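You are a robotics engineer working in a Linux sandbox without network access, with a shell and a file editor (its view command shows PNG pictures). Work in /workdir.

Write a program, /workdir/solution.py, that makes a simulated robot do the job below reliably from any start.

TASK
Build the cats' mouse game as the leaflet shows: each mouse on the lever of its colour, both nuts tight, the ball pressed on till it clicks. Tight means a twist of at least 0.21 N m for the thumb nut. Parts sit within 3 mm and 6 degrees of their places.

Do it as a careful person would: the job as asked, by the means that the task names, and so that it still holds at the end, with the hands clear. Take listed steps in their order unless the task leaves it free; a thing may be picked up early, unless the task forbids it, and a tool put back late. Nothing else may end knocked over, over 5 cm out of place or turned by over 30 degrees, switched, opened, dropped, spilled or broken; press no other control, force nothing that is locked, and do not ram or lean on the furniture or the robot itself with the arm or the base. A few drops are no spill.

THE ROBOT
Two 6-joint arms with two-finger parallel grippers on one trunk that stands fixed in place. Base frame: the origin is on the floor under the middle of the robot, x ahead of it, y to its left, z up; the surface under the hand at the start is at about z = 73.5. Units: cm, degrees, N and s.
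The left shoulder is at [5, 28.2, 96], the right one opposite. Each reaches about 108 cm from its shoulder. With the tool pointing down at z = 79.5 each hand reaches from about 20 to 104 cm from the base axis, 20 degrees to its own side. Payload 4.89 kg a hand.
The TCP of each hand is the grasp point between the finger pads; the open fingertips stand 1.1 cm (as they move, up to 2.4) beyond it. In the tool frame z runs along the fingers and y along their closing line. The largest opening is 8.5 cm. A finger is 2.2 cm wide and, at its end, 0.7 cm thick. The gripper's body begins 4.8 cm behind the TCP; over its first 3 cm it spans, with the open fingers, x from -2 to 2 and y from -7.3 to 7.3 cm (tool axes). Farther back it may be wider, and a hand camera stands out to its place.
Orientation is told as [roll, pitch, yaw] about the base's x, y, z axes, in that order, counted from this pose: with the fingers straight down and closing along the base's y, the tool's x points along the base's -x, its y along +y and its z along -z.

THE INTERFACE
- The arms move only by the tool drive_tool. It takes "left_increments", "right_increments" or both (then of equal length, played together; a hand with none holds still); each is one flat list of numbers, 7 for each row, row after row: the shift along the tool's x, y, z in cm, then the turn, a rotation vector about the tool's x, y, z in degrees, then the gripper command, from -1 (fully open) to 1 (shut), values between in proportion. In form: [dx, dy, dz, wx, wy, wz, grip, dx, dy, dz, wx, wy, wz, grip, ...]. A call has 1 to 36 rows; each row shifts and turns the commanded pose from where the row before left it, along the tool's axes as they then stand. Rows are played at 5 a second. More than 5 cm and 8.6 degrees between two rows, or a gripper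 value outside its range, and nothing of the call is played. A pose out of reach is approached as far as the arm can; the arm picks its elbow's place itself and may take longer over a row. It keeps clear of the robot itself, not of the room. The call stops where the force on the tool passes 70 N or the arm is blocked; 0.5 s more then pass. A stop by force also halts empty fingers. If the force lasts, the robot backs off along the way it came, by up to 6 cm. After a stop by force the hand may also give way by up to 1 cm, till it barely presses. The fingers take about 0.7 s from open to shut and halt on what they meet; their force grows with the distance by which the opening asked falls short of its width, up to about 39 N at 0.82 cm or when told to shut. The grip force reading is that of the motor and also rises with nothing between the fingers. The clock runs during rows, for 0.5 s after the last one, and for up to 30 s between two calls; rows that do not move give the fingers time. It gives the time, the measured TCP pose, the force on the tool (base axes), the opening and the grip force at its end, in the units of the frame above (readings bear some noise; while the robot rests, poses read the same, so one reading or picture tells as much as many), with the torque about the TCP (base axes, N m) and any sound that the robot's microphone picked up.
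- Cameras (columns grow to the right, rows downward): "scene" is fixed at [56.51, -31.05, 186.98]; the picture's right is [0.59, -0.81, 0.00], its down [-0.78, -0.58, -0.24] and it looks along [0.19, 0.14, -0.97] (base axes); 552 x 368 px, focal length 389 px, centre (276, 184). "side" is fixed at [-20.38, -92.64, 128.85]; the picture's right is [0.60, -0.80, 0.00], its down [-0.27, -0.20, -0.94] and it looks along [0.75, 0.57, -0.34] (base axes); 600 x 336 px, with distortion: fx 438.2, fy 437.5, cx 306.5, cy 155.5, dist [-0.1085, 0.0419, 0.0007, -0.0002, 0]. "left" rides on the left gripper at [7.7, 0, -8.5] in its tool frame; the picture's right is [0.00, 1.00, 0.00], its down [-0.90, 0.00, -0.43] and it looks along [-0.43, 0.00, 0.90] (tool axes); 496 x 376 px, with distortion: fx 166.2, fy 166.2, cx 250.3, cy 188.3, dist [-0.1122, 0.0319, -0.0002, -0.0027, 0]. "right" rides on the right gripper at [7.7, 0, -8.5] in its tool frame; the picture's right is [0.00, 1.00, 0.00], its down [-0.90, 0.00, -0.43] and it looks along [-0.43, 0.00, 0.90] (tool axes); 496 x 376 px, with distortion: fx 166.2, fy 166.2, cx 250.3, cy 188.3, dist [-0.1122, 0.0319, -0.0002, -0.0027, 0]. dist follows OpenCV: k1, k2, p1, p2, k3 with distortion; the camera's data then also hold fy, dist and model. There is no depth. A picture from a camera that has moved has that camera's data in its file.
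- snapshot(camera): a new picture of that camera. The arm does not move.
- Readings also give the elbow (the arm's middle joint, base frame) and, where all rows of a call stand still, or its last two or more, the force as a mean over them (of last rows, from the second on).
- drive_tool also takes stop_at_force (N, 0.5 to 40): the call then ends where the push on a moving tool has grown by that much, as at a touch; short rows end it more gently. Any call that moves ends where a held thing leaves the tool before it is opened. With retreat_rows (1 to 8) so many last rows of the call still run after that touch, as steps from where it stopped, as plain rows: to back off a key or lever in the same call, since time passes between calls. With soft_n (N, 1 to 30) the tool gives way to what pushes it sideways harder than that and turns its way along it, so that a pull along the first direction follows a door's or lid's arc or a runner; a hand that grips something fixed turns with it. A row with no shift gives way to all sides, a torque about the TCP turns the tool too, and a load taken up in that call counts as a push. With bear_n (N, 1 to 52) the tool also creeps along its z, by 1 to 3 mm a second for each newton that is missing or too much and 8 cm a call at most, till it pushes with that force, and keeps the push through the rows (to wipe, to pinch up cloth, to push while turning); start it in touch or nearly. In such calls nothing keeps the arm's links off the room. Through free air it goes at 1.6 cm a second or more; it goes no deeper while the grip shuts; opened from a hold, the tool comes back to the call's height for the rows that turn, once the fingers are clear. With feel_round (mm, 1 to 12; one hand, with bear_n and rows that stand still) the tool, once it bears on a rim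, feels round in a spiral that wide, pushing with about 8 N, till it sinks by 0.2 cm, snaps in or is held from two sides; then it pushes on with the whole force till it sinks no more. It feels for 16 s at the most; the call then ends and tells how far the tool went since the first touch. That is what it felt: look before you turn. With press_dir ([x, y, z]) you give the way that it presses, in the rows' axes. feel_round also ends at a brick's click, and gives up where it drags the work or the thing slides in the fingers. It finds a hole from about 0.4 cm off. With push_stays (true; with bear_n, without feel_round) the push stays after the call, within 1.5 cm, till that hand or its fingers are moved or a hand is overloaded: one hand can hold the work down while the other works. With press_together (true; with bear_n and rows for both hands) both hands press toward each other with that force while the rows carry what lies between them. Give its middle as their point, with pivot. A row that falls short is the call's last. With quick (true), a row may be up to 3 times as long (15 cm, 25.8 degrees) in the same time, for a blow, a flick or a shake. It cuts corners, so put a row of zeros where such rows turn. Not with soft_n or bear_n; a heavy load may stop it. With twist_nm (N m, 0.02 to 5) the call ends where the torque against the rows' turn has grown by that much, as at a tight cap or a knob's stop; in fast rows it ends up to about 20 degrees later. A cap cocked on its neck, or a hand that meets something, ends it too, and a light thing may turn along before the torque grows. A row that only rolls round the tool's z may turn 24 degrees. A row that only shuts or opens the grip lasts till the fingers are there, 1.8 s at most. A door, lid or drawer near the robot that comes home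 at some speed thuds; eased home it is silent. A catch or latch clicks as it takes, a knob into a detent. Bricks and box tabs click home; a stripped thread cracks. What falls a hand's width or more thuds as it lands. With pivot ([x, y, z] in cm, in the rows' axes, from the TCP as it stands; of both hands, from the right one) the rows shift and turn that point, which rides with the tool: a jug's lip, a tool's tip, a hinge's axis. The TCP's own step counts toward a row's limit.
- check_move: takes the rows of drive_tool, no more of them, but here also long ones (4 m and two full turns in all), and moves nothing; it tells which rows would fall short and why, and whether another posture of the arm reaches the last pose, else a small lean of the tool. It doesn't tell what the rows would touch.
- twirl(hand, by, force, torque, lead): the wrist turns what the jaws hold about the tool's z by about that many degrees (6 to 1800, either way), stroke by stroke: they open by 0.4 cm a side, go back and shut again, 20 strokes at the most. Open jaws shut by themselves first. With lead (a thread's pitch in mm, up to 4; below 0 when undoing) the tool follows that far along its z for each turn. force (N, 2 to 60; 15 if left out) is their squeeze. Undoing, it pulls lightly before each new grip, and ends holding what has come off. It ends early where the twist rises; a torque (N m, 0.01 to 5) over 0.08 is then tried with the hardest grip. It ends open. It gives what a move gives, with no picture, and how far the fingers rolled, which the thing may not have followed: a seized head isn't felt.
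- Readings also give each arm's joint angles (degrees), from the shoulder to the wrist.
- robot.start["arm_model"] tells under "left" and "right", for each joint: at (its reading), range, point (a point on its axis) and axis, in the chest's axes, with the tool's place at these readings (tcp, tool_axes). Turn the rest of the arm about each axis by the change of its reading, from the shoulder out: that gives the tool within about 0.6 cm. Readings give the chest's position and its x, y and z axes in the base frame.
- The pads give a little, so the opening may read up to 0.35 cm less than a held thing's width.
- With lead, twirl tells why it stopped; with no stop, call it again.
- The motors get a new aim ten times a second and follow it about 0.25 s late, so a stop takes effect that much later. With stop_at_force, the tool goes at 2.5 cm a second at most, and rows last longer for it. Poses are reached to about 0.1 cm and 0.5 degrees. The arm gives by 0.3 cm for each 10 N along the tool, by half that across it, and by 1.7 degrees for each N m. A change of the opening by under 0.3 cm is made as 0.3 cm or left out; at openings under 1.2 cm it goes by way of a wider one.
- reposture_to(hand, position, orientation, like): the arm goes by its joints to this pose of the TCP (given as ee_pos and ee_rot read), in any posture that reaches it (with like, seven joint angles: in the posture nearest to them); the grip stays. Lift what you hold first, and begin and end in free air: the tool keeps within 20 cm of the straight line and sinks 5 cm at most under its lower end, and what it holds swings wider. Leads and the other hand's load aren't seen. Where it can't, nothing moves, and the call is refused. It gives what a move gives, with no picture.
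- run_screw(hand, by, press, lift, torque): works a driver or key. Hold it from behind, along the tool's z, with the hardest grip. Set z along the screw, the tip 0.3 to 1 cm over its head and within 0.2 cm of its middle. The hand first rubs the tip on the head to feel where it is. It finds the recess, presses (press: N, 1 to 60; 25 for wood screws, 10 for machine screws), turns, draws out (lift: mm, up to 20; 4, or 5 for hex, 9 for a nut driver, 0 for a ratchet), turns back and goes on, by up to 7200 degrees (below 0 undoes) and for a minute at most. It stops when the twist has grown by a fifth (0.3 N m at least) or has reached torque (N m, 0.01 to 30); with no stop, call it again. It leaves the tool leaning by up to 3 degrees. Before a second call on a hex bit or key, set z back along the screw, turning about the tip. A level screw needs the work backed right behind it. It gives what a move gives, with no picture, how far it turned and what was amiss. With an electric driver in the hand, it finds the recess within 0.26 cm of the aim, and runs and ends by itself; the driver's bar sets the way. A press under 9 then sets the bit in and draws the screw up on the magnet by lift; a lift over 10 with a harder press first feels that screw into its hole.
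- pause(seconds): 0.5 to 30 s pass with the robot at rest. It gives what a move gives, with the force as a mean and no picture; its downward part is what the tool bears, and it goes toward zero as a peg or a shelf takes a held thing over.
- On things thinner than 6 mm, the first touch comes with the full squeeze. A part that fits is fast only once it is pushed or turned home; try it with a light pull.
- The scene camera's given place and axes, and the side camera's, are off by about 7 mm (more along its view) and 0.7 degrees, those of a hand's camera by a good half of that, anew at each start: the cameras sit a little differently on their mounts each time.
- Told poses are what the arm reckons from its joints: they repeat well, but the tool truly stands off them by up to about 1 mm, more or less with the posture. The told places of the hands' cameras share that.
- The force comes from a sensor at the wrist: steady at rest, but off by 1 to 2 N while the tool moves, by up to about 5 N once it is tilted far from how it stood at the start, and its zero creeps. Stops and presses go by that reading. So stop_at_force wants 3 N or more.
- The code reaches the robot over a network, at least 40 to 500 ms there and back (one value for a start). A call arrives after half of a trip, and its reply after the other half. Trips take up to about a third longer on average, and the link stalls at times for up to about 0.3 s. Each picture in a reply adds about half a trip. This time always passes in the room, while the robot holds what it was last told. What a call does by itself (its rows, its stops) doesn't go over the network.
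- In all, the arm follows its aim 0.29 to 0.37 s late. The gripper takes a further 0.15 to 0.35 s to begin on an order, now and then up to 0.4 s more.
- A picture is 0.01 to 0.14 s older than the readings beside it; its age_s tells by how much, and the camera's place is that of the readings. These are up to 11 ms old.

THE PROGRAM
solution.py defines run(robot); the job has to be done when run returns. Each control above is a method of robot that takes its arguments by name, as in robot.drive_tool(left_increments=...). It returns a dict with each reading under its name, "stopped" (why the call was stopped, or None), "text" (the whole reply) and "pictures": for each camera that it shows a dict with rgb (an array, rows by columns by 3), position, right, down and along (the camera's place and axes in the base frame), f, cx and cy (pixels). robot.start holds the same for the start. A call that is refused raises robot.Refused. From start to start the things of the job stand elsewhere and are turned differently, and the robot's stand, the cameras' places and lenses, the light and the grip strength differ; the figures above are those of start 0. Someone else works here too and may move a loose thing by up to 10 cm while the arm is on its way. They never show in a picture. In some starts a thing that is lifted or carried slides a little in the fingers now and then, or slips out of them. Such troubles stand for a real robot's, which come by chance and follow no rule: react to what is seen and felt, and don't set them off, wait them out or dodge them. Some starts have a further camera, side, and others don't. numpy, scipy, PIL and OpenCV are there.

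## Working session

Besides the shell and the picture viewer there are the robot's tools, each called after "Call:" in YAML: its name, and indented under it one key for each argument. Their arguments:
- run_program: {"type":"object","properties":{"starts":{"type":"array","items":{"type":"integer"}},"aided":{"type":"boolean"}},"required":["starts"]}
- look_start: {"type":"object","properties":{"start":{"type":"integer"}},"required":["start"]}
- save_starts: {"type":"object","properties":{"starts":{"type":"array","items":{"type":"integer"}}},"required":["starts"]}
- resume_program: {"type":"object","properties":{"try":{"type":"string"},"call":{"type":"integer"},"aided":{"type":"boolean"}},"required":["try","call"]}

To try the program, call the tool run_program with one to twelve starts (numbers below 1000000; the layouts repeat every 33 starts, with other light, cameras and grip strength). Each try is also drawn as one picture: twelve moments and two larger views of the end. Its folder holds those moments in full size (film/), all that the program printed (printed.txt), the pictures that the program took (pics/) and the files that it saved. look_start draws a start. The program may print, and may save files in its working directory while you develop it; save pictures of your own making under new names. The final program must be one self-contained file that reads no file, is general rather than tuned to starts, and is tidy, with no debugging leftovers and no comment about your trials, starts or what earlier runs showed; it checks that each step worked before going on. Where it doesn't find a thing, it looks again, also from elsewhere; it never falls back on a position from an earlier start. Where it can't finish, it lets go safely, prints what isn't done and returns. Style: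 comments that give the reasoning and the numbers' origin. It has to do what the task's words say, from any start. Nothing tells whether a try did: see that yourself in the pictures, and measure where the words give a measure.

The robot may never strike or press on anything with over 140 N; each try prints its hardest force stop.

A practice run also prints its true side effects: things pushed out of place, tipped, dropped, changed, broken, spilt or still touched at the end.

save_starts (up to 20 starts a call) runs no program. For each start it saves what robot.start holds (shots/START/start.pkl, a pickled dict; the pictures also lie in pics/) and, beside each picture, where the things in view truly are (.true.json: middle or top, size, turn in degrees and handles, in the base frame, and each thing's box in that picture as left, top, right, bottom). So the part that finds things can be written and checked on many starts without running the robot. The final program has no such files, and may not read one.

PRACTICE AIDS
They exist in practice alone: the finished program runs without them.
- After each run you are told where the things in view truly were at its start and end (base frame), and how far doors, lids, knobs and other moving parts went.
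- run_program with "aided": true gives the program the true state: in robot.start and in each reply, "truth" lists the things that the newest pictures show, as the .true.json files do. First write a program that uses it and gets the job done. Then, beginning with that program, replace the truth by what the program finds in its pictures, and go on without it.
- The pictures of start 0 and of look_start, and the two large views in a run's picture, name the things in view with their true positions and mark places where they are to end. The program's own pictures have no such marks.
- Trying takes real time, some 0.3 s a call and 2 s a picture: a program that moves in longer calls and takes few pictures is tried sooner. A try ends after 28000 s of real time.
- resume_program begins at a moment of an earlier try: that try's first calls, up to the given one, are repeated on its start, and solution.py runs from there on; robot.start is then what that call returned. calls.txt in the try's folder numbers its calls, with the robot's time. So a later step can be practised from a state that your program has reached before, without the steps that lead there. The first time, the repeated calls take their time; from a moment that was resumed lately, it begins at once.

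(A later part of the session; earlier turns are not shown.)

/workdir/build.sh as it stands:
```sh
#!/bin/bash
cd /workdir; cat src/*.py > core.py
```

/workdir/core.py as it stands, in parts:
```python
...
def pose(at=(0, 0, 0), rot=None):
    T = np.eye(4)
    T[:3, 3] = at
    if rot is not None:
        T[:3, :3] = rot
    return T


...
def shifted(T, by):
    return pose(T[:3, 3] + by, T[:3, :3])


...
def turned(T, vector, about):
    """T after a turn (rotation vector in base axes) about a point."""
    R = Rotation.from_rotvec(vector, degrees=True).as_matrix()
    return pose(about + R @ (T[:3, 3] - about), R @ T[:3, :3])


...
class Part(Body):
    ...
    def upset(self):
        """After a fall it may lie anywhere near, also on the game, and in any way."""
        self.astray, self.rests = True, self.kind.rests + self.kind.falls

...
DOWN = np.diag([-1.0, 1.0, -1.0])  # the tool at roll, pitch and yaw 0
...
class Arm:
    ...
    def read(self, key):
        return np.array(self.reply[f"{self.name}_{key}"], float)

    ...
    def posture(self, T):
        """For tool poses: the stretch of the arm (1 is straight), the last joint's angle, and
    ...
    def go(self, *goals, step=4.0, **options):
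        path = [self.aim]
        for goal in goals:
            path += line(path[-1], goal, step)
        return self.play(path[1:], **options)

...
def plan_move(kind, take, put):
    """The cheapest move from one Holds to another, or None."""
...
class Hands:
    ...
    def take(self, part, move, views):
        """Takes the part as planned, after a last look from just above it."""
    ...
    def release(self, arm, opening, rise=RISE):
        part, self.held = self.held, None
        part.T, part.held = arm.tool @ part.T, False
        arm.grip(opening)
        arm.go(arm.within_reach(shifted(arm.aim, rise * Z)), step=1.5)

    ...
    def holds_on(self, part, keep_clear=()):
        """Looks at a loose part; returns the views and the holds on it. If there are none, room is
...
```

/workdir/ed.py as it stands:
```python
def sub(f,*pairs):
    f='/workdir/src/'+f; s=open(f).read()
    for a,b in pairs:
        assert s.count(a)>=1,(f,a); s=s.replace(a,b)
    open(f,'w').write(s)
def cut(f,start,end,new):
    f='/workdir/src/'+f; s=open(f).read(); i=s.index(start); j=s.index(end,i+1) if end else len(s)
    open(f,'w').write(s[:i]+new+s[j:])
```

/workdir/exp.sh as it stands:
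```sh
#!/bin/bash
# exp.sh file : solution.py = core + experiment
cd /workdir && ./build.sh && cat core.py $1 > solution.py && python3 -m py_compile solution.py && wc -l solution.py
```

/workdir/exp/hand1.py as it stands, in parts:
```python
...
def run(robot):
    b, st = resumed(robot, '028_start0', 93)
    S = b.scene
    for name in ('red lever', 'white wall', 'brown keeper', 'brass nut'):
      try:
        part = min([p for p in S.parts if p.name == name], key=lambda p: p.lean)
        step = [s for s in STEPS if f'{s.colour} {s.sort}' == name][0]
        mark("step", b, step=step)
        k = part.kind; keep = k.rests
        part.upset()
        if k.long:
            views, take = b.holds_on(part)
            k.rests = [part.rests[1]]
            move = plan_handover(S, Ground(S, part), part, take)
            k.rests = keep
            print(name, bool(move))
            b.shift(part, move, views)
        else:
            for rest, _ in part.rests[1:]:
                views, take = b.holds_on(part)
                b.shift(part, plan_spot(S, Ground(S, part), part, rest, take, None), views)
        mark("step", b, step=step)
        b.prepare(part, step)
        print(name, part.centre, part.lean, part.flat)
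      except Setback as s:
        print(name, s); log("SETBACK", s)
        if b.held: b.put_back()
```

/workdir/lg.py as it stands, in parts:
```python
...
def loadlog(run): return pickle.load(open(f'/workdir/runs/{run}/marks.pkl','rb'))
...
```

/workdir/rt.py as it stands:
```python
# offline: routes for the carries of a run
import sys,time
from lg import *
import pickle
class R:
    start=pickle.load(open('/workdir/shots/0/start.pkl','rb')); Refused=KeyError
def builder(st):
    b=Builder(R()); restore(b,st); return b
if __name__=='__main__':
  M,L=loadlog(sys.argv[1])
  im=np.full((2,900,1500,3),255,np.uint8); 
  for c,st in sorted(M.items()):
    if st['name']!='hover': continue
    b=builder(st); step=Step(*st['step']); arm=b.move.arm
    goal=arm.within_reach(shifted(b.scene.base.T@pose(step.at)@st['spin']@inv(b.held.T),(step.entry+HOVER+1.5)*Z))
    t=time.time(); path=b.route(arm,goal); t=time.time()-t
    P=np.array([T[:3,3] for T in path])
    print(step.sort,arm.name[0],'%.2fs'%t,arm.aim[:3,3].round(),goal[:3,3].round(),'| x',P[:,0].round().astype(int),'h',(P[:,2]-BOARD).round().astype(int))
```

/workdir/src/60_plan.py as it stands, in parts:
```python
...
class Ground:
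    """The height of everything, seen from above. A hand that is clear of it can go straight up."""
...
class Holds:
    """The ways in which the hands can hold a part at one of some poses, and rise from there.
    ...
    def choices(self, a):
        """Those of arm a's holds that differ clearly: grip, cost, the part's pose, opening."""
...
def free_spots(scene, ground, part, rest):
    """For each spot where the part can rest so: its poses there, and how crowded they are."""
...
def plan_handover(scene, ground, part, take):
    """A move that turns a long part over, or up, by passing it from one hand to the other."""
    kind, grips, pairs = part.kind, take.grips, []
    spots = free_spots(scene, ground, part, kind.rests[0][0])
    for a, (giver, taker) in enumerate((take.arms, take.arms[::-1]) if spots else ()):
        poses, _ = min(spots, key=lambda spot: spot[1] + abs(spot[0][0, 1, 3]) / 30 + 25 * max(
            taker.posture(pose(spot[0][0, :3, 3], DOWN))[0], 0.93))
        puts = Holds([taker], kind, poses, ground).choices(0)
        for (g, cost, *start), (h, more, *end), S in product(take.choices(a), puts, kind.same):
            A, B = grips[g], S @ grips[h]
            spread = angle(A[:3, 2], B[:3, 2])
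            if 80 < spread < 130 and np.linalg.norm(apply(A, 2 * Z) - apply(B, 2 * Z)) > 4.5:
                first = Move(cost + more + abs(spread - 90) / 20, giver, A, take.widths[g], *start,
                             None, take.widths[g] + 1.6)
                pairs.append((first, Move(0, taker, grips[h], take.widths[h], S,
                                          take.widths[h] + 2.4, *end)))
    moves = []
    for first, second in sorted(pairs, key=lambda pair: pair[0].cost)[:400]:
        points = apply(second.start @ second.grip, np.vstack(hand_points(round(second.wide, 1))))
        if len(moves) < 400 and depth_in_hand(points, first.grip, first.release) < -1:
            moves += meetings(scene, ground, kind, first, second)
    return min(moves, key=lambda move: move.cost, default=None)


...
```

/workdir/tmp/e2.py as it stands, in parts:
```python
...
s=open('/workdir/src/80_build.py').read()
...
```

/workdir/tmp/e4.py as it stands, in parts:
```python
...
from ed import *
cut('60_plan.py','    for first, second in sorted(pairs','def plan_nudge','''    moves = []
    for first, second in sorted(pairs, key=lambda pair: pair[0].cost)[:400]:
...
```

```bash
cd /workdir && tail -n +1 runs/030_start0/log.txt | cut -c1-220; cat tmp/v4.py; python3 lg.py 030_start0 94 151 60 | cut -c1-200
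```

```text
[93] ===== step ('lever', 'red') t=224
[98] holds red lever [90.95 13.7  75.74] [ 8.61 31.93  1.33] merit 0.86 lean 0 flat True
[101] take red lever left angles [  0.15 -19.86  -0.19] shift [-0.02  0.02  0.05] 0.2deg merit 0.93
[104]    width 2.0 2.0 off [ 0.01  0.06 -0.02] [-0.25  0.14 -0.01] F [0.5 0.5 0.3] None
[106]    hand over left [73.47  9.04 88.3 ] [-0.1 55.2 65. ] [72.49  6.91 83.66] [ -0.1  -54.8   65.16]
[111]    width 2.0 2.0 off [-0.03  0.05 -0.06] [-0.01  0.    0.14] F [-4.1 -6.4  1.4] None
[116]    set down [-0.02  0.08  0.  ] True
[118] ===== step ('lever', 'red') t=299
[122] holds red lever [ 71.8  -78.14  74.41] [-10.2  -59.99   0.03] merit 0.80 lean 176 flat True
[122] plan red lever [ 71.8  -78.14  74.41] merit 0.80 lean 176 flat True None
[125] take red lever right angles [  0.18 -55.88  14.61] shift [ 0.01  0.03 -0.  ] 0.1deg merit 0.81
[128]    width 2.0 2.0 off [0.02 0.03 0.05] [-0.21  0.12  0.05] F [ 0.2 -3.1  1.3] None
[130]    hand over right [74.73  5.04 91.24] [  0.   59.8 -65.2] [72.06 10.82 86.1 ] [  0.  -60.2 -65.2]
[135]    width 2.0 2.0 off [ 0.06 -0.03 -0.05] [-0.01  0.2  -0.35] F [ 0.  -3.3  0.1] None
[140]    set down [ 0.07 -0.1   0.09] True
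[146] holds red lever [76.08  7.71 75.75] [-6.24 25.88  1.3 ] merit 0.85 lean 0 flat True
[146] plan red lever [76.08  7.71 75.75] merit 0.85 lean 0 flat True 0.2
[146] ===== step ('wall', 'white') t=373
[151] holds white wall [ 87.96 -57.51  77.12] [  5.87 -39.29   2.78] merit 0.91 lean 0 flat True
import sys; sys.path.insert(0,'/workdir')
from lg import *
from dims import overlay
from ortho import stack
run=sys.argv[1]; ns=[int(a) for a in sys.argv[2].split(',')]; crop=tuple(map(int,sys.argv[3].split(','))); k=float(sys.argv[4]); per=int(sys.argv[5]); raw=len(sys.argv)>6
ims=[]
for v in getviews(run,ns):
    S=scene_of(v.state); im=np.ascontiguousarray(overlay(v,[] if raw else S.bodies(near=v.tool[:3,3],radius=25),k,crop=crop)); cv2.putText(im,f'{v.n}',(3,15),0,.5,(255,255,255)); ims.append(im)
stack([ims[i:i+per] for i in range(0,len(ims),per)],'a')
94 drive r 21 [ -11.83  -39.97  -17.34    0.      0.   -120.  ] {} t230.2 [ 48.02 -45.97 105.98] [ 0.1 -0.1 -0.2] w 8.51 F [ 0.   0.2 -0.3]  
95 drive l 20 [-38.62 -32.28  20.24   0.1    0.     0.  ] {} t235.8 [86.32 13.63 85.51] [0.2 0.2 0. ] w 8.51 F [-0.2 -0.5  0.1]  
96 snap left
97 drive l 16 [ -0.44   6.34   0.     0.     0.   120.  ] {} t240.5 [93.02 17.54 85.57] [  -0.1    0.  -119.9] w 8.51 F [-0.1 -0.5 -0.7]  
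98 snap left
99 drive l 16 [  -2.37   -1.91    3.47  -20.7   -19.92 -117.38] {} t250.0 [92.35 13.61 82.41] [ -0.1 -20.2  -0.2] w 3.65 F [-0.3  1.3 -0.5]  
100 drive l 2 [0. 0. 0. 0. 0. 0.] {} t251.3 [92.37 13.63 82.35] [ -0.1 -20.   -0.2] w 3.65 F [-0.1  1.  -0.6]  
101 snap left
102 drive l 1 [ 0.23  0.01  0.59 -0.13  0.12 -0.02] {} t252.8 [92.37 13.64 81.78] [ -0.1 -20.   -0.2] w 3.65 F [-0.2  1.4  0.6]  
103 drive l 9 [ 1.53 -0.01  4.23 -0.    0.   -0.  ] {'stop_at_force': 4} t255.5 [92.37 13.65 77.24] [ -0.1 -20.   -0.2] w 3.65 F [0.5 0.8 0.4]  
104 drive l 2 [0. 0. 0. 0. 0. 0.] {} t257.4 [92.37 13.65 77.23] [ -0.1 -20.   -0.2] w 2.0 F [0.5 0.5 0.3]  
105 drive l 17 [ 13.99   5.06  -6.95  18.48  74.88 -57.78] {} t262.0 [73.47  9.04 88.3 ] [-0.1 55.2 65. ] w 2.0 F [ 0.6 -4.8 -0.4]  
106 snap left
107 drive r 21 [-29.81  26.81  34.95 -28.77 -54.83 -55.64] {} t268.6 [69.12 -0.46 89.34] [ -0.3 -54.7  65.3] w 4.45 F [-1.7 -7.2  1.4]  
108 drive r 2 [0. 0. 0. 0. 0. 0.] {} t269.8 [69.15 -0.49 89.33] [ -0.3 -54.8  65.3] w 4.45 F [-1.9 -7.4  1.1]  
109 drive r 2 [-0.  -0.   5.5 -0.   0.   0. ] {} t271.1 [71.05  3.55 86.23] [ -0.2 -54.7  65.2] w 4.45 F [-2.2 -7.2  1.1]  
110 drive r 9 [-0.  -0.   4.5  0.   0.   0. ] {'stop_at_force': 4} t273.8 [72.59  6.92 83.61] [ -0.4 -54.8  65.3] w 4.45 F [-1.9 -7.4  1.6]  
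111 drive r 2 [0. 0. 0. 0. 0. 0.] {} t276.1 [72.54  6.92 83.6 ] [ -0.3 -54.8  65.4] w 2.0 F [-4.1 -6.4  1.4]  
112 drive l 2 [0. 0. 0. 0. 0. 0.] {} t277.8 [73.5   9.04 88.31] [-0.5 55.1 64.6] w 3.6 F [ 0.9 -5.3 -0.2]  
113 drive l 7 [  0.  -0. -10.   0.   0.   0.] {} t280.1 [76.88 16.51 94.06] [-0.5 55.1 64.7] w 3.6 F [ 0.3 -4.9  0.6]  
114 drive l 17 [ 10.01  38.56 -11.55 -28.88 -54.98  55.49] {} t284.5 [ 47.94  45.98 105.91] [-0.1  0.1 -0.1] w 3.6 F [ 0.1  0.2 -0.2]  
115 drive r 32 [ 46.89 -59.67  -8.65   0.2  108.83  42.88] {} t292.6 [ 66.79 -79.53  81.57] [ 0.  54.  15.1] w 2.0 F [ 0.2 -1.3 -3. ]  
116 drive r 11 [-4.43 -0.01  3.16 -0.08  0.    0.06] {'stop_at_force': 4} t295.7 [ 66.82 -79.45  76.73] [ 0.  54.  15.1] w 2.0 F [-0.6 -1.1 -1. ] stopped in row 11 (right hand): the force on the tool 
117 drive r 2 [0. 0. 0. 0. 0. 0.] {} t297.4 [ 66.82 -79.46  76.73] [ 0.  53.9 14.6] w 3.55 F [-0.2 -1.8 -2.3]  
118 drive r 4 [ 4.05  0.   -2.94 -0.    0.    0.  ] {} t299.1 [ 66.82 -79.54  81.72] [ 0.  53.9 14.6] w 3.55 F [-0.5 -1.8 -2.8]  
119 drive r 10 [  0.86  -1.23  -2.34   6.53 -53.99 -12.81] {} t302.2 [ 68.01 -80.34  84.21] [-0.2  0.1 29.8] w 8.51 F [ 0.2  0.2 -0.6]  
120 snap right
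121 drive r 16 [ -0.44   6.34   0.     0.     0.   120.  ] {} t306.8 [ 71.91 -73.71  84.2 ] [  0.1   0.1 -90.4] w 8.51 F [ 0.  -0.2 -0.5]  
122 snap right
123 drive r 18 [  0.63  -5.68   1.4  -47.28 -55.86 -89.  ] {} t317.6 [ 68.14 -79.16  81.42] [  0.  -56.   14.7] w 3.6 F [ 0.9 -3.   1.3]  
124 drive r 2 [0. 0. 0. 0. 0. 0.] {} t318.9 [ 68.11 -79.15  81.41] [ -0.1 -56.   14.7] w 3.6 F [ 1.1 -3.   1.6]  
125 snap right
126 drive r 1 [0.4  0.03 0.29 0.03 0.06 0.13] {} t320.5 [ 68.1  -79.17  80.92] [  0.  -56.   14.7] w 3.6 F [ 0.9 -2.7  1.5]  
127 drive r 9 [ 3.73 -0.01  2.52  0.    0.    0.  ] {'stop_at_force': 4} t323.2 [ 68.14 -79.11  76.46] [ -0.1 -56.   14.7] w 3.6 F [ 0.7 -3.2  1.1]  
128 drive r 2 [0. 0. 0. 0. 0. 0.] {} t325.1 [ 68.14 -79.11  76.45] [ -0.1 -56.   14.7] w 2.0 F [ 0.2 -3.1  1.3]  
129 drive r 34 [ 11.08  75.74   2.94  -2.22 115.75  66.88] {} t333.6 [74.73  5.04 91.24] [  0.   59.8 -65.2] w 2.0 F [-2.6 -8.7 -0.7]  
130 snap right
131 drive l 15 [-21.23 -12.63  28.87  31.23 -60.16  53.88] {} t338.3 [68.25 18.67 90.88] [ -0.5 -59.9 -64.7] w 4.35 F [-0.7 -2.3  0.2]  
132 drive l 2 [0. 0. 0. 0. 0. 0.] {} t339.6 [68.25 18.68 90.88] [ -0.3 -60.1 -65. ] w 4.4 F [-0.9 -2.2  0.1]  
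133 drive l 2 [-0.21  0.17  5.45 -0.07 -0.3   0.25] {} t340.9 [70.43 14.28 88.41] [  0.7 -60.3 -66. ] w 4.4 F [-0.1 -3.6  0.2]  
134 drive l 9 [-0.   0.   4.5  0.   0.   0. ] {'stop_at_force': 4} t343.5 [72.13 10.75 86.14] [  0.7 -60.4 -65.9] w 4.35 F [ 0.3 -2.8 -0.6]  
135 drive l 2 [0. 0. 0. 0. 0. 0.] {} t345.4 [72.12 10.76 86.13] [  0.6 -60.4 -65.9] w 2.0 F [ 0.  -3.3  0.1]  
136 drive r 2 [0. 0. 0. 0. 0. 0.] {} t347.3 [74.77  4.98 91.21] [  0.2  60.  -65.1] w 3.55 F [-3.  -9.1 -0.4]  
137 drive r 7 [  0.   0. -10.  -0.  -0.  -0.] {} t349.6 [78.38 -2.84 96.26] [  0.2  60.  -65.1] w 3.55 F [-2.9 -8.8  0. ]  
138 drive r 20 [  4.97 -49.98 -13.42  31.05 -59.78 -54.01] {} t354.6 [ 47.84 -46.03 105.88] [0.3 0.1 0. ] w 3.55 F [-0.2  0.2 -0.6]  
139 drive l 17 [ -0.87  -3.74   5.71 -45.6   60.13 -78.66] {} t359.0 [72.87  6.   81.92] [-0.5 -0.1 29.8] w 2.0 F [ 0.  -0.7 -0.3]  
140 drive l 12 [0.  0.  5.6 0.  0.  0. ] {'stop_at_force': 4} t362.3 [72.88  5.92 76.91] [-0.5 -0.2 29.7] w 2.0 F [-1.6 -0.8  1.1] stopped in row 12 (left hand): the force on the tool changed 
141 drive l 2 [0. 0. 0. 0. 0. 0.] {} t364.4 [72.88  5.93 76.92] [-0.5 -0.2 29.7] w 3.55 F [-0.7 -0.5 -0.7]  
142 drive l 4 [-0.02 -0.04 -5.    0.   -0.    0.  ] {} t366.1 [72.85  5.92 81.96] [-0.5 -0.2 29.7] w 3.55 F [-0.1 -0.4 -0.4]  
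143 drive l 6 [ 0.8  -0.06 -3.72 -0.5   0.2  -0.3 ] {} t368.4 [72.2   5.5  85.61] [ 0.  -0.1 30.2] w 8.48 F [ 0.  -0.2 -0.4]  
144 snap left
145 drive l 16 [ -0.44   6.34   0.     0.     0.   120.  ] {} t373.1 [76.02 12.12 85.65] [  0.    0.1 -89.8] w 8.48 F [-0.9 -0.8 -0.9]  
146 snap left
147 drive l 21 [ 39.47   2.04 -20.37   0.     0.   -90.  ] {} t380.5 [ 47.91  45.87 106.21] [0.2 0.  0.2] w 8.48 F [ 0.3 -0.6 -0.6]  
148 drive r 17 [-38.4  -11.61  23.01   0.3   -0.1   -0.  ] {} t385.7 [ 86.27 -57.55  82.9 ] [-0.1  0.2  0. ] w 8.51 F [ 0.4  0.4 -0.6]  
149 snap right
150 drive r 17 [   0.56   -1.42   -0.28   20.77   -6.11 -118.64] {} t390.6 [ 87.3  -59.01  83.36] [-13.1   7.4 119.3] w 8.51 F [0.4 0.1 0.8]  
151 snap right
```

View /workdir/runs/030_start0/film.png

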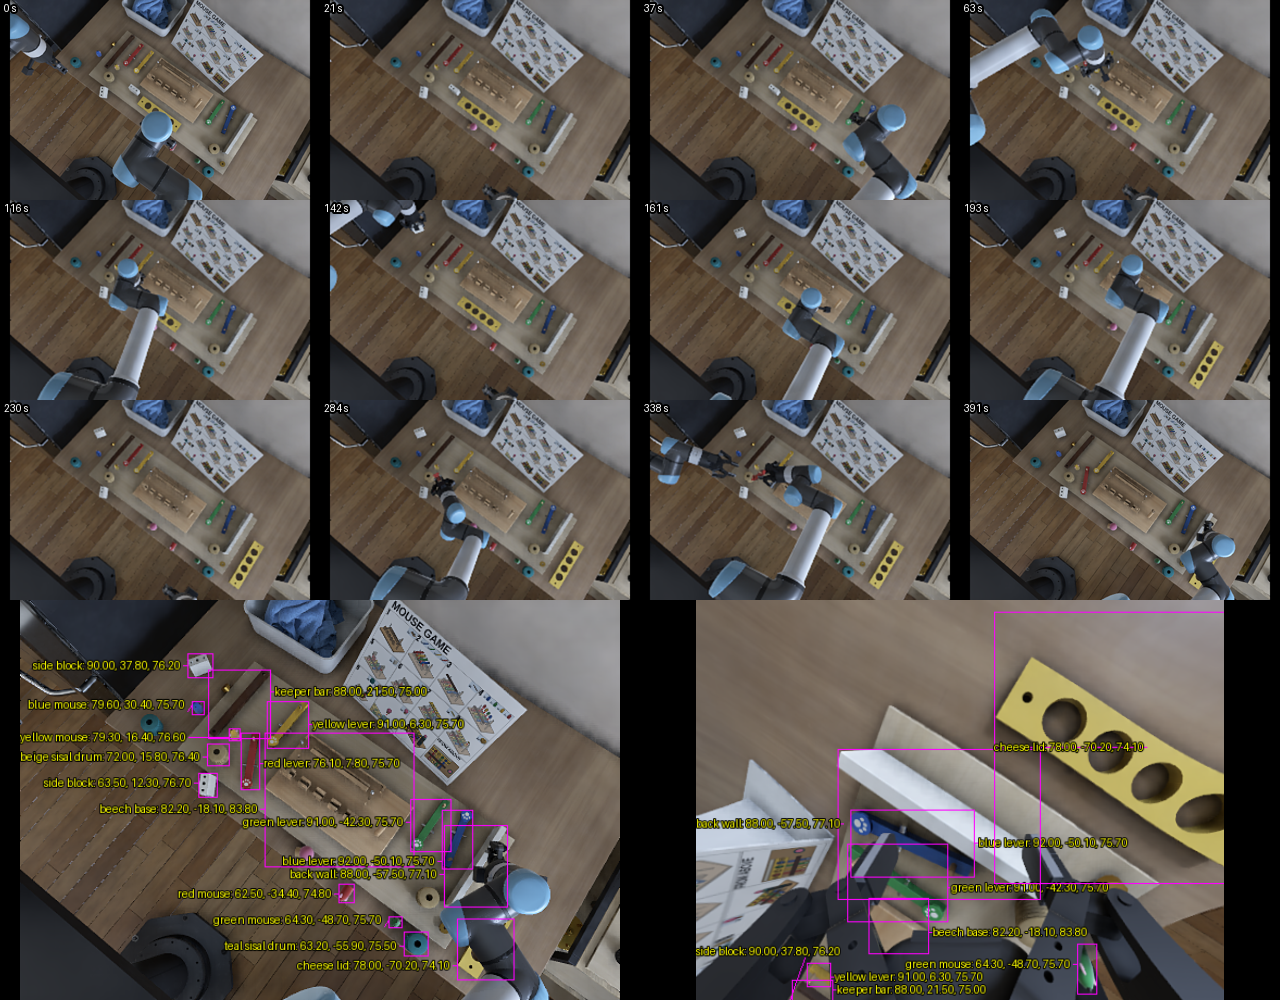

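```bash
cd /workdir && cat > tmp/e5.py <<'EOF'
import sys; sys.path.insert(0,'/workdir')
from ed import *
cut('60_plan.py','    for a, (giver, taker) in enumerate','        for (g, cost, *start)','''    for a, (giver, taker) in enumerate((take.arms, take.arms[::-1])):
        spots.sort(key=lambda spot: spot[1] + abs(spot[0][0, 1, 3]) / 30
                   + 25 * max(taker.posture(pose(spot[0][0, :3, 3], DOWN))[0], 0.93))
        puts = next(filter(None, (Holds([taker], kind, poses, ground).choices(0)
                                  for poses, _ in spots[:12])), [])
''')
EOF
python3 tmp/e5.py && sed -i "s/'028_start0', 93/'030_start0', 146/; s/('red lever', 'white wall'/('white wall'/; s/except Setback as s/except Exception as s/" exp/hand1.py && ./exp.sh exp/hand1.py && cat > tmp/t8.py <<'EOF'
import sys; sys.path.insert(0,'/workdir')
from rt import *
M,L=loadlog('030_start0')
b=builder(M[146]); S=b.scene
for name in ('white wall','brown keeper'):
    part=[p for p in S.parts if p.name==name][0]; part.upset(); k=part.kind; keep=k.rests
    g=Ground(S,part); take=Holds(b.arms,k,[part.T],g)
    k.rests=[part.rests[1]]
    print(len(free_spots(S,g,part,k.rests[0][0])),[(s[0][0,:2,3],s[1]) for s in free_spots(S,g,part,k.rests[0][0])][:30])
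    m=plan_handover(S,g,part,take); k.rests=keep
    print(name,m and m.then.goal[:3,3])
EOF
python3 tmp/t8.py
```

```text
2297 solution.py
15 [(array([ 75.96, -78.16]), np.float64(0.0)), (array([ 77.96, -78.16]), np.float64(0.0)), (array([ 79.96, -78.16]), np.float64(0.0)), (array([ 81.96, -78.16]), np.float64(0.0)), (array([ 83.96, -78.16]), np.float64(0.0)), (array([ 85.96, -78.16]), np.float64(0.0)), (array([ 87.96, -78.16]), np.float64(0.0)), (array([ 89.96, -78.16]), np.float64(0.0)), (array([ 91.96, -78.16]), np.float64(0.0)), (array([ 93.96, -78.16]), np.float64(0.0)), (array([ 95.96, -78.16]), np.float64(0.0)), (array([ 97.96, -78.16]), np.float64(0.0)), (array([ 97.96, -76.16]), np.float64(0.0)), (array([ 99.96, -78.16]), np.float64(0.0)), (array([ 99.96, -76.16]), np.float64(0.0))]
white wall None
102 [(array([ 75.96, -78.16]), np.float64(0.0)), (array([75.96, 39.84]), np.float64(3.0)), (array([75.96, 43.84]), np.float64(3.0)), (array([75.96, 45.84]), np.float64(1.0)), (array([ 77.96, -80.16]), np.float64(0.0)), (array([ 77.96, -78.16]), np.float64(0.0)), (array([ 77.96, -76.16]), np.float64(0.0)), (array([77.96, 37.84]), np.float64(3.0)), (array([77.96, 39.84]), np.float64(3.0)), (array([77.96, 43.84]), np.float64(3.0)), (array([77.96, 45.84]), np.float64(1.0)), (array([ 79.96, -80.16]), np.float64(0.0)), (array([ 79.96, -78.16]), np.float64(0.0)), (array([ 79.96, -76.16]), np.float64(0.0)), (array([79.96, 21.84]), np.float64(3.0)), (array([79.96, 23.84]), np.float64(3.0)), (array([79.96, 37.84]), np.float64(3.0)), (array([79.96, 43.84]), np.float64(3.0)), (array([79.96, 45.84]), np.float64(1.0)), (array([ 81.96, -80.16]), np.float64(0.0)), (array([ 81.96, -78.16]), np.float64(0.0)), (array([ 81.96, -76.16]), np.float64(0.0)), (array([81.96, 19.84]), np.float64(3.0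)), (array([81.96, 21.84]), np.float64(2.0)), (array([81.96, 23.84]), np.float64(3.0)), (array([81.96, 43.84]), np.float64(3.0)), (array([81.96, 45.84]), np.float64(1.0)), (array([ 83.96, -80.16]), np.float64(0.0)), (array([ 83.96, -78.16]), np.float64(0.0)), (array([ 83.96, -76.16]), np.float64(0.0))]
brown keeper [ 77.96 -76.16  74.68]
```

```bash
cd /workdir && python3 - <<'EOF'
s=open('exp/hand1.py').read()
s=s.replace('''        if k.long:
''','''        if name == 'white wall':
            views, take = b.holds_on(part)
            move = plan_move(k, take, take); b.take(part, move, views); arm = move.arm
            arm.go(shifted(arm.aim, 2 * Z))
            arm.go(turned(arm.aim, 40 * X, arm.aim[:3, 3] - 5 * Z), step=1)
            b.release(arm, 5)
        elif k.long:
''')
open('exp/hand1.py','w').write(s)
EOF
./exp.sh exp/hand1.py
```

```text
2303 solution.py
```

Call:
resume_program:
  try: "030_start0"
  call: 146
  aided: true

```text
start 0: the program ran to its end; ended at 497 s after 49 calls; force stops 0; side effects: none; picture: runs/031_start0/film.png
truly, at the start (base frame, cm): beech base middle [88.7, -18.0, 83.8], turned -90.0 degrees; red lever middle [91.0, 13.8, 75.7], turned -90.0 degrees; red mouse middle [62.5, -34.4, 74.8], turned -85.0 degrees; yellow lever middle [91.0, 6.3, 75.7], turned -90.0 degrees; yellow mouse middle [79.3, 16.4, 76.6], turned 163.0 degrees; green lever middle [91.0, -42.3, 75.7], turned -90.0 degrees; green mouse middle [64.3, -48.7, 75.7], turned 166.0 degrees; blue lever middle [92.0, -50.1, 75.7], turned 102.0 degrees; blue mouse middle [79.6, 30.4, 75.7], turned -68.0 degrees; keeper bar middle [88.0, 21.5, 75.0], turned 0.0 degrees; back wall middle [88.0, -57.5, 77.1], turned 0.0 degrees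; side block middle [63.5, 12.3, 76.7], turned 120.0 degrees; side block middle [74.4, -0.2, 77.1], turned 0.0 degrees; cheese lid middle [72.1, -18.6, 75.0], turned -90.0 degrees; beige sisal drum middle [72.0, 15.8, 76.4], turned -180.0 degrees; teal sisal drum middle [63.2, -55.9, 75.5], turned 96.0 degrees
truly, at the end (base frame, cm): 
white wall row 1 steps farther than a row can; nothing moved
brown keeper row 1 steps farther than a row can; nothing moved
brass nut row 1 steps farther than a row can; nothing moved
```

```bash
cd /workdir && tail -n +1 runs/031_start0/log.txt | cut -c1-220; python3 lg.py 031_start0 146 251 60 | cut -c1-200 | head -40
```

```text
[146] ===== step ('wall', 'white') t=373
[151] holds white wall [ 87.96 -57.51  77.12] [  5.88 -39.29   2.78] merit 0.91 lean 0 flat True
[154] take white wall right angles [-0.4   0.09 -0.18] shift [-0.   -0.02  0.  ] 0.3deg merit 0.96
[157]    width 1.6 1.6 off [0.06 0.   0.1 ] [-0.1  -0.12 -0.12] F [-0.4  0.1  0.5] None
[161] ===== step ('wall', 'white') t=410
[169] holds white wall [ 87.92 -60.44  75.2 ] [  5.85 -42.23   0.86] merit 0.98 lean 90 flat True
[169] plan white wall [ 87.92 -60.44  75.2 ] merit 0.98 lean 90 flat True None
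[172] take white wall right angles [0.02 0.02 0.01] shift [0.01 0.02 0.01] 0.0deg merit 0.99
[175]    width 5.47 5.5 off [-0.05  0.07 -0.05] [-0.22  0.22 -0.01] F [-0.2  0.7  0.3] None
[177]    hand over right [74.97  5.62 85.16] [ 49.8  -2.8 -20.5] [70.62 10.22 86.04] [-45.38 -25.07   0.37]
[182]    width 1.6 1.6 off [ 0.04 -0.01  0.06] [ 0.13  0.17 -0.01] F [ 0.2 -2.6  0.6] None
[187]    set down [ 0.03  0.04 -0.01] True
[190] SETBACK row 1 steps farther than a row can; nothing moved
[190] ===== step ('keeper', 'brown') t=494
[191] SETBACK row 1 steps farther than a row can; nothing moved
[191] ===== step ('nut', 'brass') t=495
[192] SETBACK row 1 steps farther than a row can; nothing moved
146 snap left
147 drive l 21 [ 39.47   2.04 -20.37   0.     0.   -90.  ] {} t378.9 [ 47.9   45.88 106.19] [ 0.2 -0.1  0. ] w 8.48 F [ 0.1 -0.6 -0.2]  
148 drive r 17 [-38.4  -11.61  23.01   0.3   -0.1   -0.  ] {} t384.1 [ 86.27 -57.57  82.83] [-0.1  0.2  0. ] w 8.51 F [ 0.3  0.4 -0.2]  
149 snap right
150 drive r 17 [   0.56   -1.42   -0.28   20.77   -6.11 -118.64] {} t388.9 [ 87.25 -59.05  83.36] [-13.1   7.6 119.4] w 8.51 F [0.4 0.3 0.1]  
151 snap right
152 drive r 17 [ -1.34  -0.07  -1.74 -20.7    6.24 118.81] {} t396.5 [ 88.04 -57.43  85.07] [-0.2 -0.2 -0.4] w 3.2 F [-0.2  0.5 -0.3]  
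153 drive r 2 [0. 0. 0. 0. 0. 0.] {} t397.8 [ 88.03 -57.43  85.08] [-0.2 -0.2 -0.3] w 3.2 F [-0.2  0.3 -0.5]  
154 snap right
155 drive r 1 [-0.   -0.01  0.5   0.3   0.07  0.  ] {} t399.3 [ 88.04 -57.48  84.51] [-0.5  0.2 -0.3] w 3.2 F [0.  0.1 0.3]  
156 drive r 9 [-0.01  0.02  4.5   0.    0.    0.  ] {'stop_at_force': 4} t402.0 [ 88.02 -57.51  80.07] [-0.5  0.2 -0.3] w 3.2 F [-0.4  0.3  0.4]  
157 drive r 2 [0. 0. 0. 0. 0. 0.] {} t403.8 [ 88.02 -57.51  80.09] [-0.5  0.2 -0.3] w 1.6 F [-0.4  0.1  0.5]  
158 drive r 1 [ 0.   -0.01 -2.    0.    0.    0.  ] {} t404.9 [ 88.01 -57.51  82.06] [-0.5  0.2 -0.3] w 1.6 F [ 0.  -0.1 -1.9]  
159 drive r 5 [ -0.01  -3.34   0.26 -40.     0.12  -0.06] {} t406.8 [ 88.04 -60.74  80.88] [39.5 -0.1 -0.1] w 1.6 F [-1.8 -5.6 -0.6]  
160 drive r 2 [0. 0. 0. 0. 0. 0.] {} t408.7 [ 88.05 -60.75  80.89] [39.5 -0.1 -0.1] w 5.04 F [-1.7 -5.8  0.4]  
161 drive r 4 [ 0.02  3.19 -3.85  0.    0.    0.  ] {} t410.4 [ 87.98 -60.68  85.87] [39.5 -0.1 -0.1] w 4.99 F [-2.1 -5.4  0.2]  
162 drive r 6 [ 1.65  1.29  2.24 39.6  -0.14 -0.13] {} t413.3 [ 86.44 -58.8   84.38] [-0.1 -0.2 -0.1] w 8.51 F [ 0.   0.6 -0.3]  
163 snap right
164 drive r 16 [  0.85   4.34  -4.07   0.11   0.3  119.9 ] {} t417.9 [ 90.21 -55.03  88.41] [   0.1   -0.1 -119.9] w 8.51 F [-0.2  0.4 -0.7]  
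165 snap right
166 drive r 6 [-1.39  0.72  3.4   0.    0.    0.  ] {} t421.7 [ 90.09 -56.6   85.  ] [   0.1   -0.1 -119.8] w 8.51 F [-0.4  0.3  0.5]  
167 snap right
168 drive r 16 [  -0.44   -6.34    0.      0.      0.   -120.  ] {} t426.4 [ 83.44 -60.44  85.02] [-0.2 -0.2  0.1] w 8.51 F [-0.1  0.3  0. ]  
169 snap right
170 drive r 7 [-9.43 -0.02  3.41 -0.    0.02 -0.02] {} t437.7 [ 92.9  -60.48  81.59] [-0.2 -0.1  0. ] w 7.12 F [ 0.2  0.2 -0.2]  
171 drive r 2 [0. 0. 0. 0. 0. 0.] {} t439.0 [ 92.88 -60.49  81.61] [-0.2 -0.1  0. ] w 7.12 F [ 0.2  0.1 -0.2]  
172 snap right
173 drive r 1 [-0.01  0.02  0.49 -0.02  0.01  0.01] {} t440.4 [ 92.84 -60.49  81.08] [-0.2 -0.1  0. ] w 7.12 F [0.6 0.3 0.1]  
174 drive r 9 [-0.  -0.   4.5  0.   0.  -0. ] {'stop_at_force': 4} t443.1 [ 92.87 -60.5   76.58] [-0.2 -0.1  0. ] w 7.12 F [0.1 0.7 0.1]  
175 drive r 2 [0. 0. 0. 0. 0. 0.] {} t445.7 [ 92.88 -60.5   76.6 ] [-0.2 -0.2  0. ] w 5.47 F [-0.2  0.7  0.3]  
176 drive r 32 [ 29.99  51.04  15.45 -49.6  -10.81  17.11] {} t453.7 [74.97  5.62 85.16] [ 49.8  -2.8 -20.5] w 5.47 F [-2.  -7.1 -0.5]  
177 snap right
178 drive l 16 [-17.23 -20.97  26.66  45.49 -22.59   9.02] {} t458.8 [67.67 17.33 92.26] [-45.2 -24.5   0.3] w 4.03 F [-0.7 -3.   0.1]  
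179 drive l 2 [0. 0. 0. 0. 0. 0.] {} t460.1 [67.67 17.36 92.25] [-45.3 -24.6   0.4] w 4.03 F [-1.1 -2.4  0.3]  
180 drive l 2 [-0.02 -0.13  5.4   0.15 -0.45  0.36] {} t461.4 [69.27 13.4  88.95] [-45.4 -25.3   0.3] w 4.03 F [-0.4 -3.  -0.8]  
181 drive l 9 [0.  0.  4.5 0.  0.  0. ] {'stop_at_force': 4} t464.1 [70.63 10.25 86.1 ] [-45.4 -25.3   0.4] w 4.03 F [-0.3 -3.   0.1]  
182 drive l 2 [0. 0. 0. 0. 0. 0.] {} t466.0 [70.64 10.27 86.08] [-45.3 -25.2   0.5] w 1.6 F [ 0.2 -2.6  0.6]  
183 drive r 2 [0. 0. 0. 0. 0. 0.] {} t467.6 [74.97  5.59 85.15] [ 50.1  -2.5 -20.5] w 7.12 F [-2.1 -6.7  1.1]  
184 drive r 7 [ -0.   0. -10.   0.   0.   0.] {} t469.9 [72.04 -1.49 91.55] [ 50.1  -2.5 -20.5] w 7.12 F [-2.1 -6.6  0.7]  
185 drive r 21 [ 14.96 -38.19 -35.17  49.3   10.82 -16.87] {} t475.1 [ 47.92 -46.07 105.82] [ 0.5  0.1 -0.2] w 7.12 F [ 0.   0.3 -0.3]  
```

```bash
cd /workdir && python3 lg.py 031_start0 186 251 100 | cut -c1-260
```

```text
186 drive l 15 [ -3.21  32.22 -10.66 -45.2   -4.31   2.15] {} t479.4 [75.24 45.86 84.09] [ -0.4 -30.3   0.3] w 1.6 F [ 0.2  0.7 -2.2]  
187 drive l 12 [ 2.8   0.    4.85 -0.    0.    0.  ] {'stop_at_force': 4} t482.8 [75.32 45.88 78.97] [ -0.4 -30.5   0.4] w 1.6 F [-1.4  1.3  2. ] stopped in row 12 (left hand): the force on the tool changed by as much as was asked; the commanded  
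188 drive l 2 [0. 0. 0. 0. 0. 0.] {} t484.9 [75.32 45.88 78.97] [ -0.5 -30.5   0.4] w 3.2 F [ 0.4  1.8 -0.4]  
189 drive l 4 [-2.54 -0.03 -4.31  0.   -0.   -0.  ] {} t486.6 [75.25 45.82 83.92] [  0.  -30.2   0.1] w 3.2 F [ 0.   1.3 -1.5]  
190 drive l 36 [  23.04   -4.39 -106.81   -0.     -0.      0.  ] {} t493.8 [ 32.61  43.19 158.42] [  0.1 -30.3   0.2] w 8.51 F [-0.3  1.5  0.3]  
191 drive l 36 [-12.19 -10.6   37.12   0.09  14.66   0.11] {} t495.4 [ 32.57  43.11 158.36] [  0.1 -30.2   0.1] w 8.51 F [0.2 1.8 0. ]  
192 drive l 36 [-10.21   2.42  16.34   0.11  25.43   0.11] {} t496.9 [ 32.5   43.06 158.33] [  0.1 -30.2   0.1] w 8.51 F [-0.1  1.3  0.3]  
```

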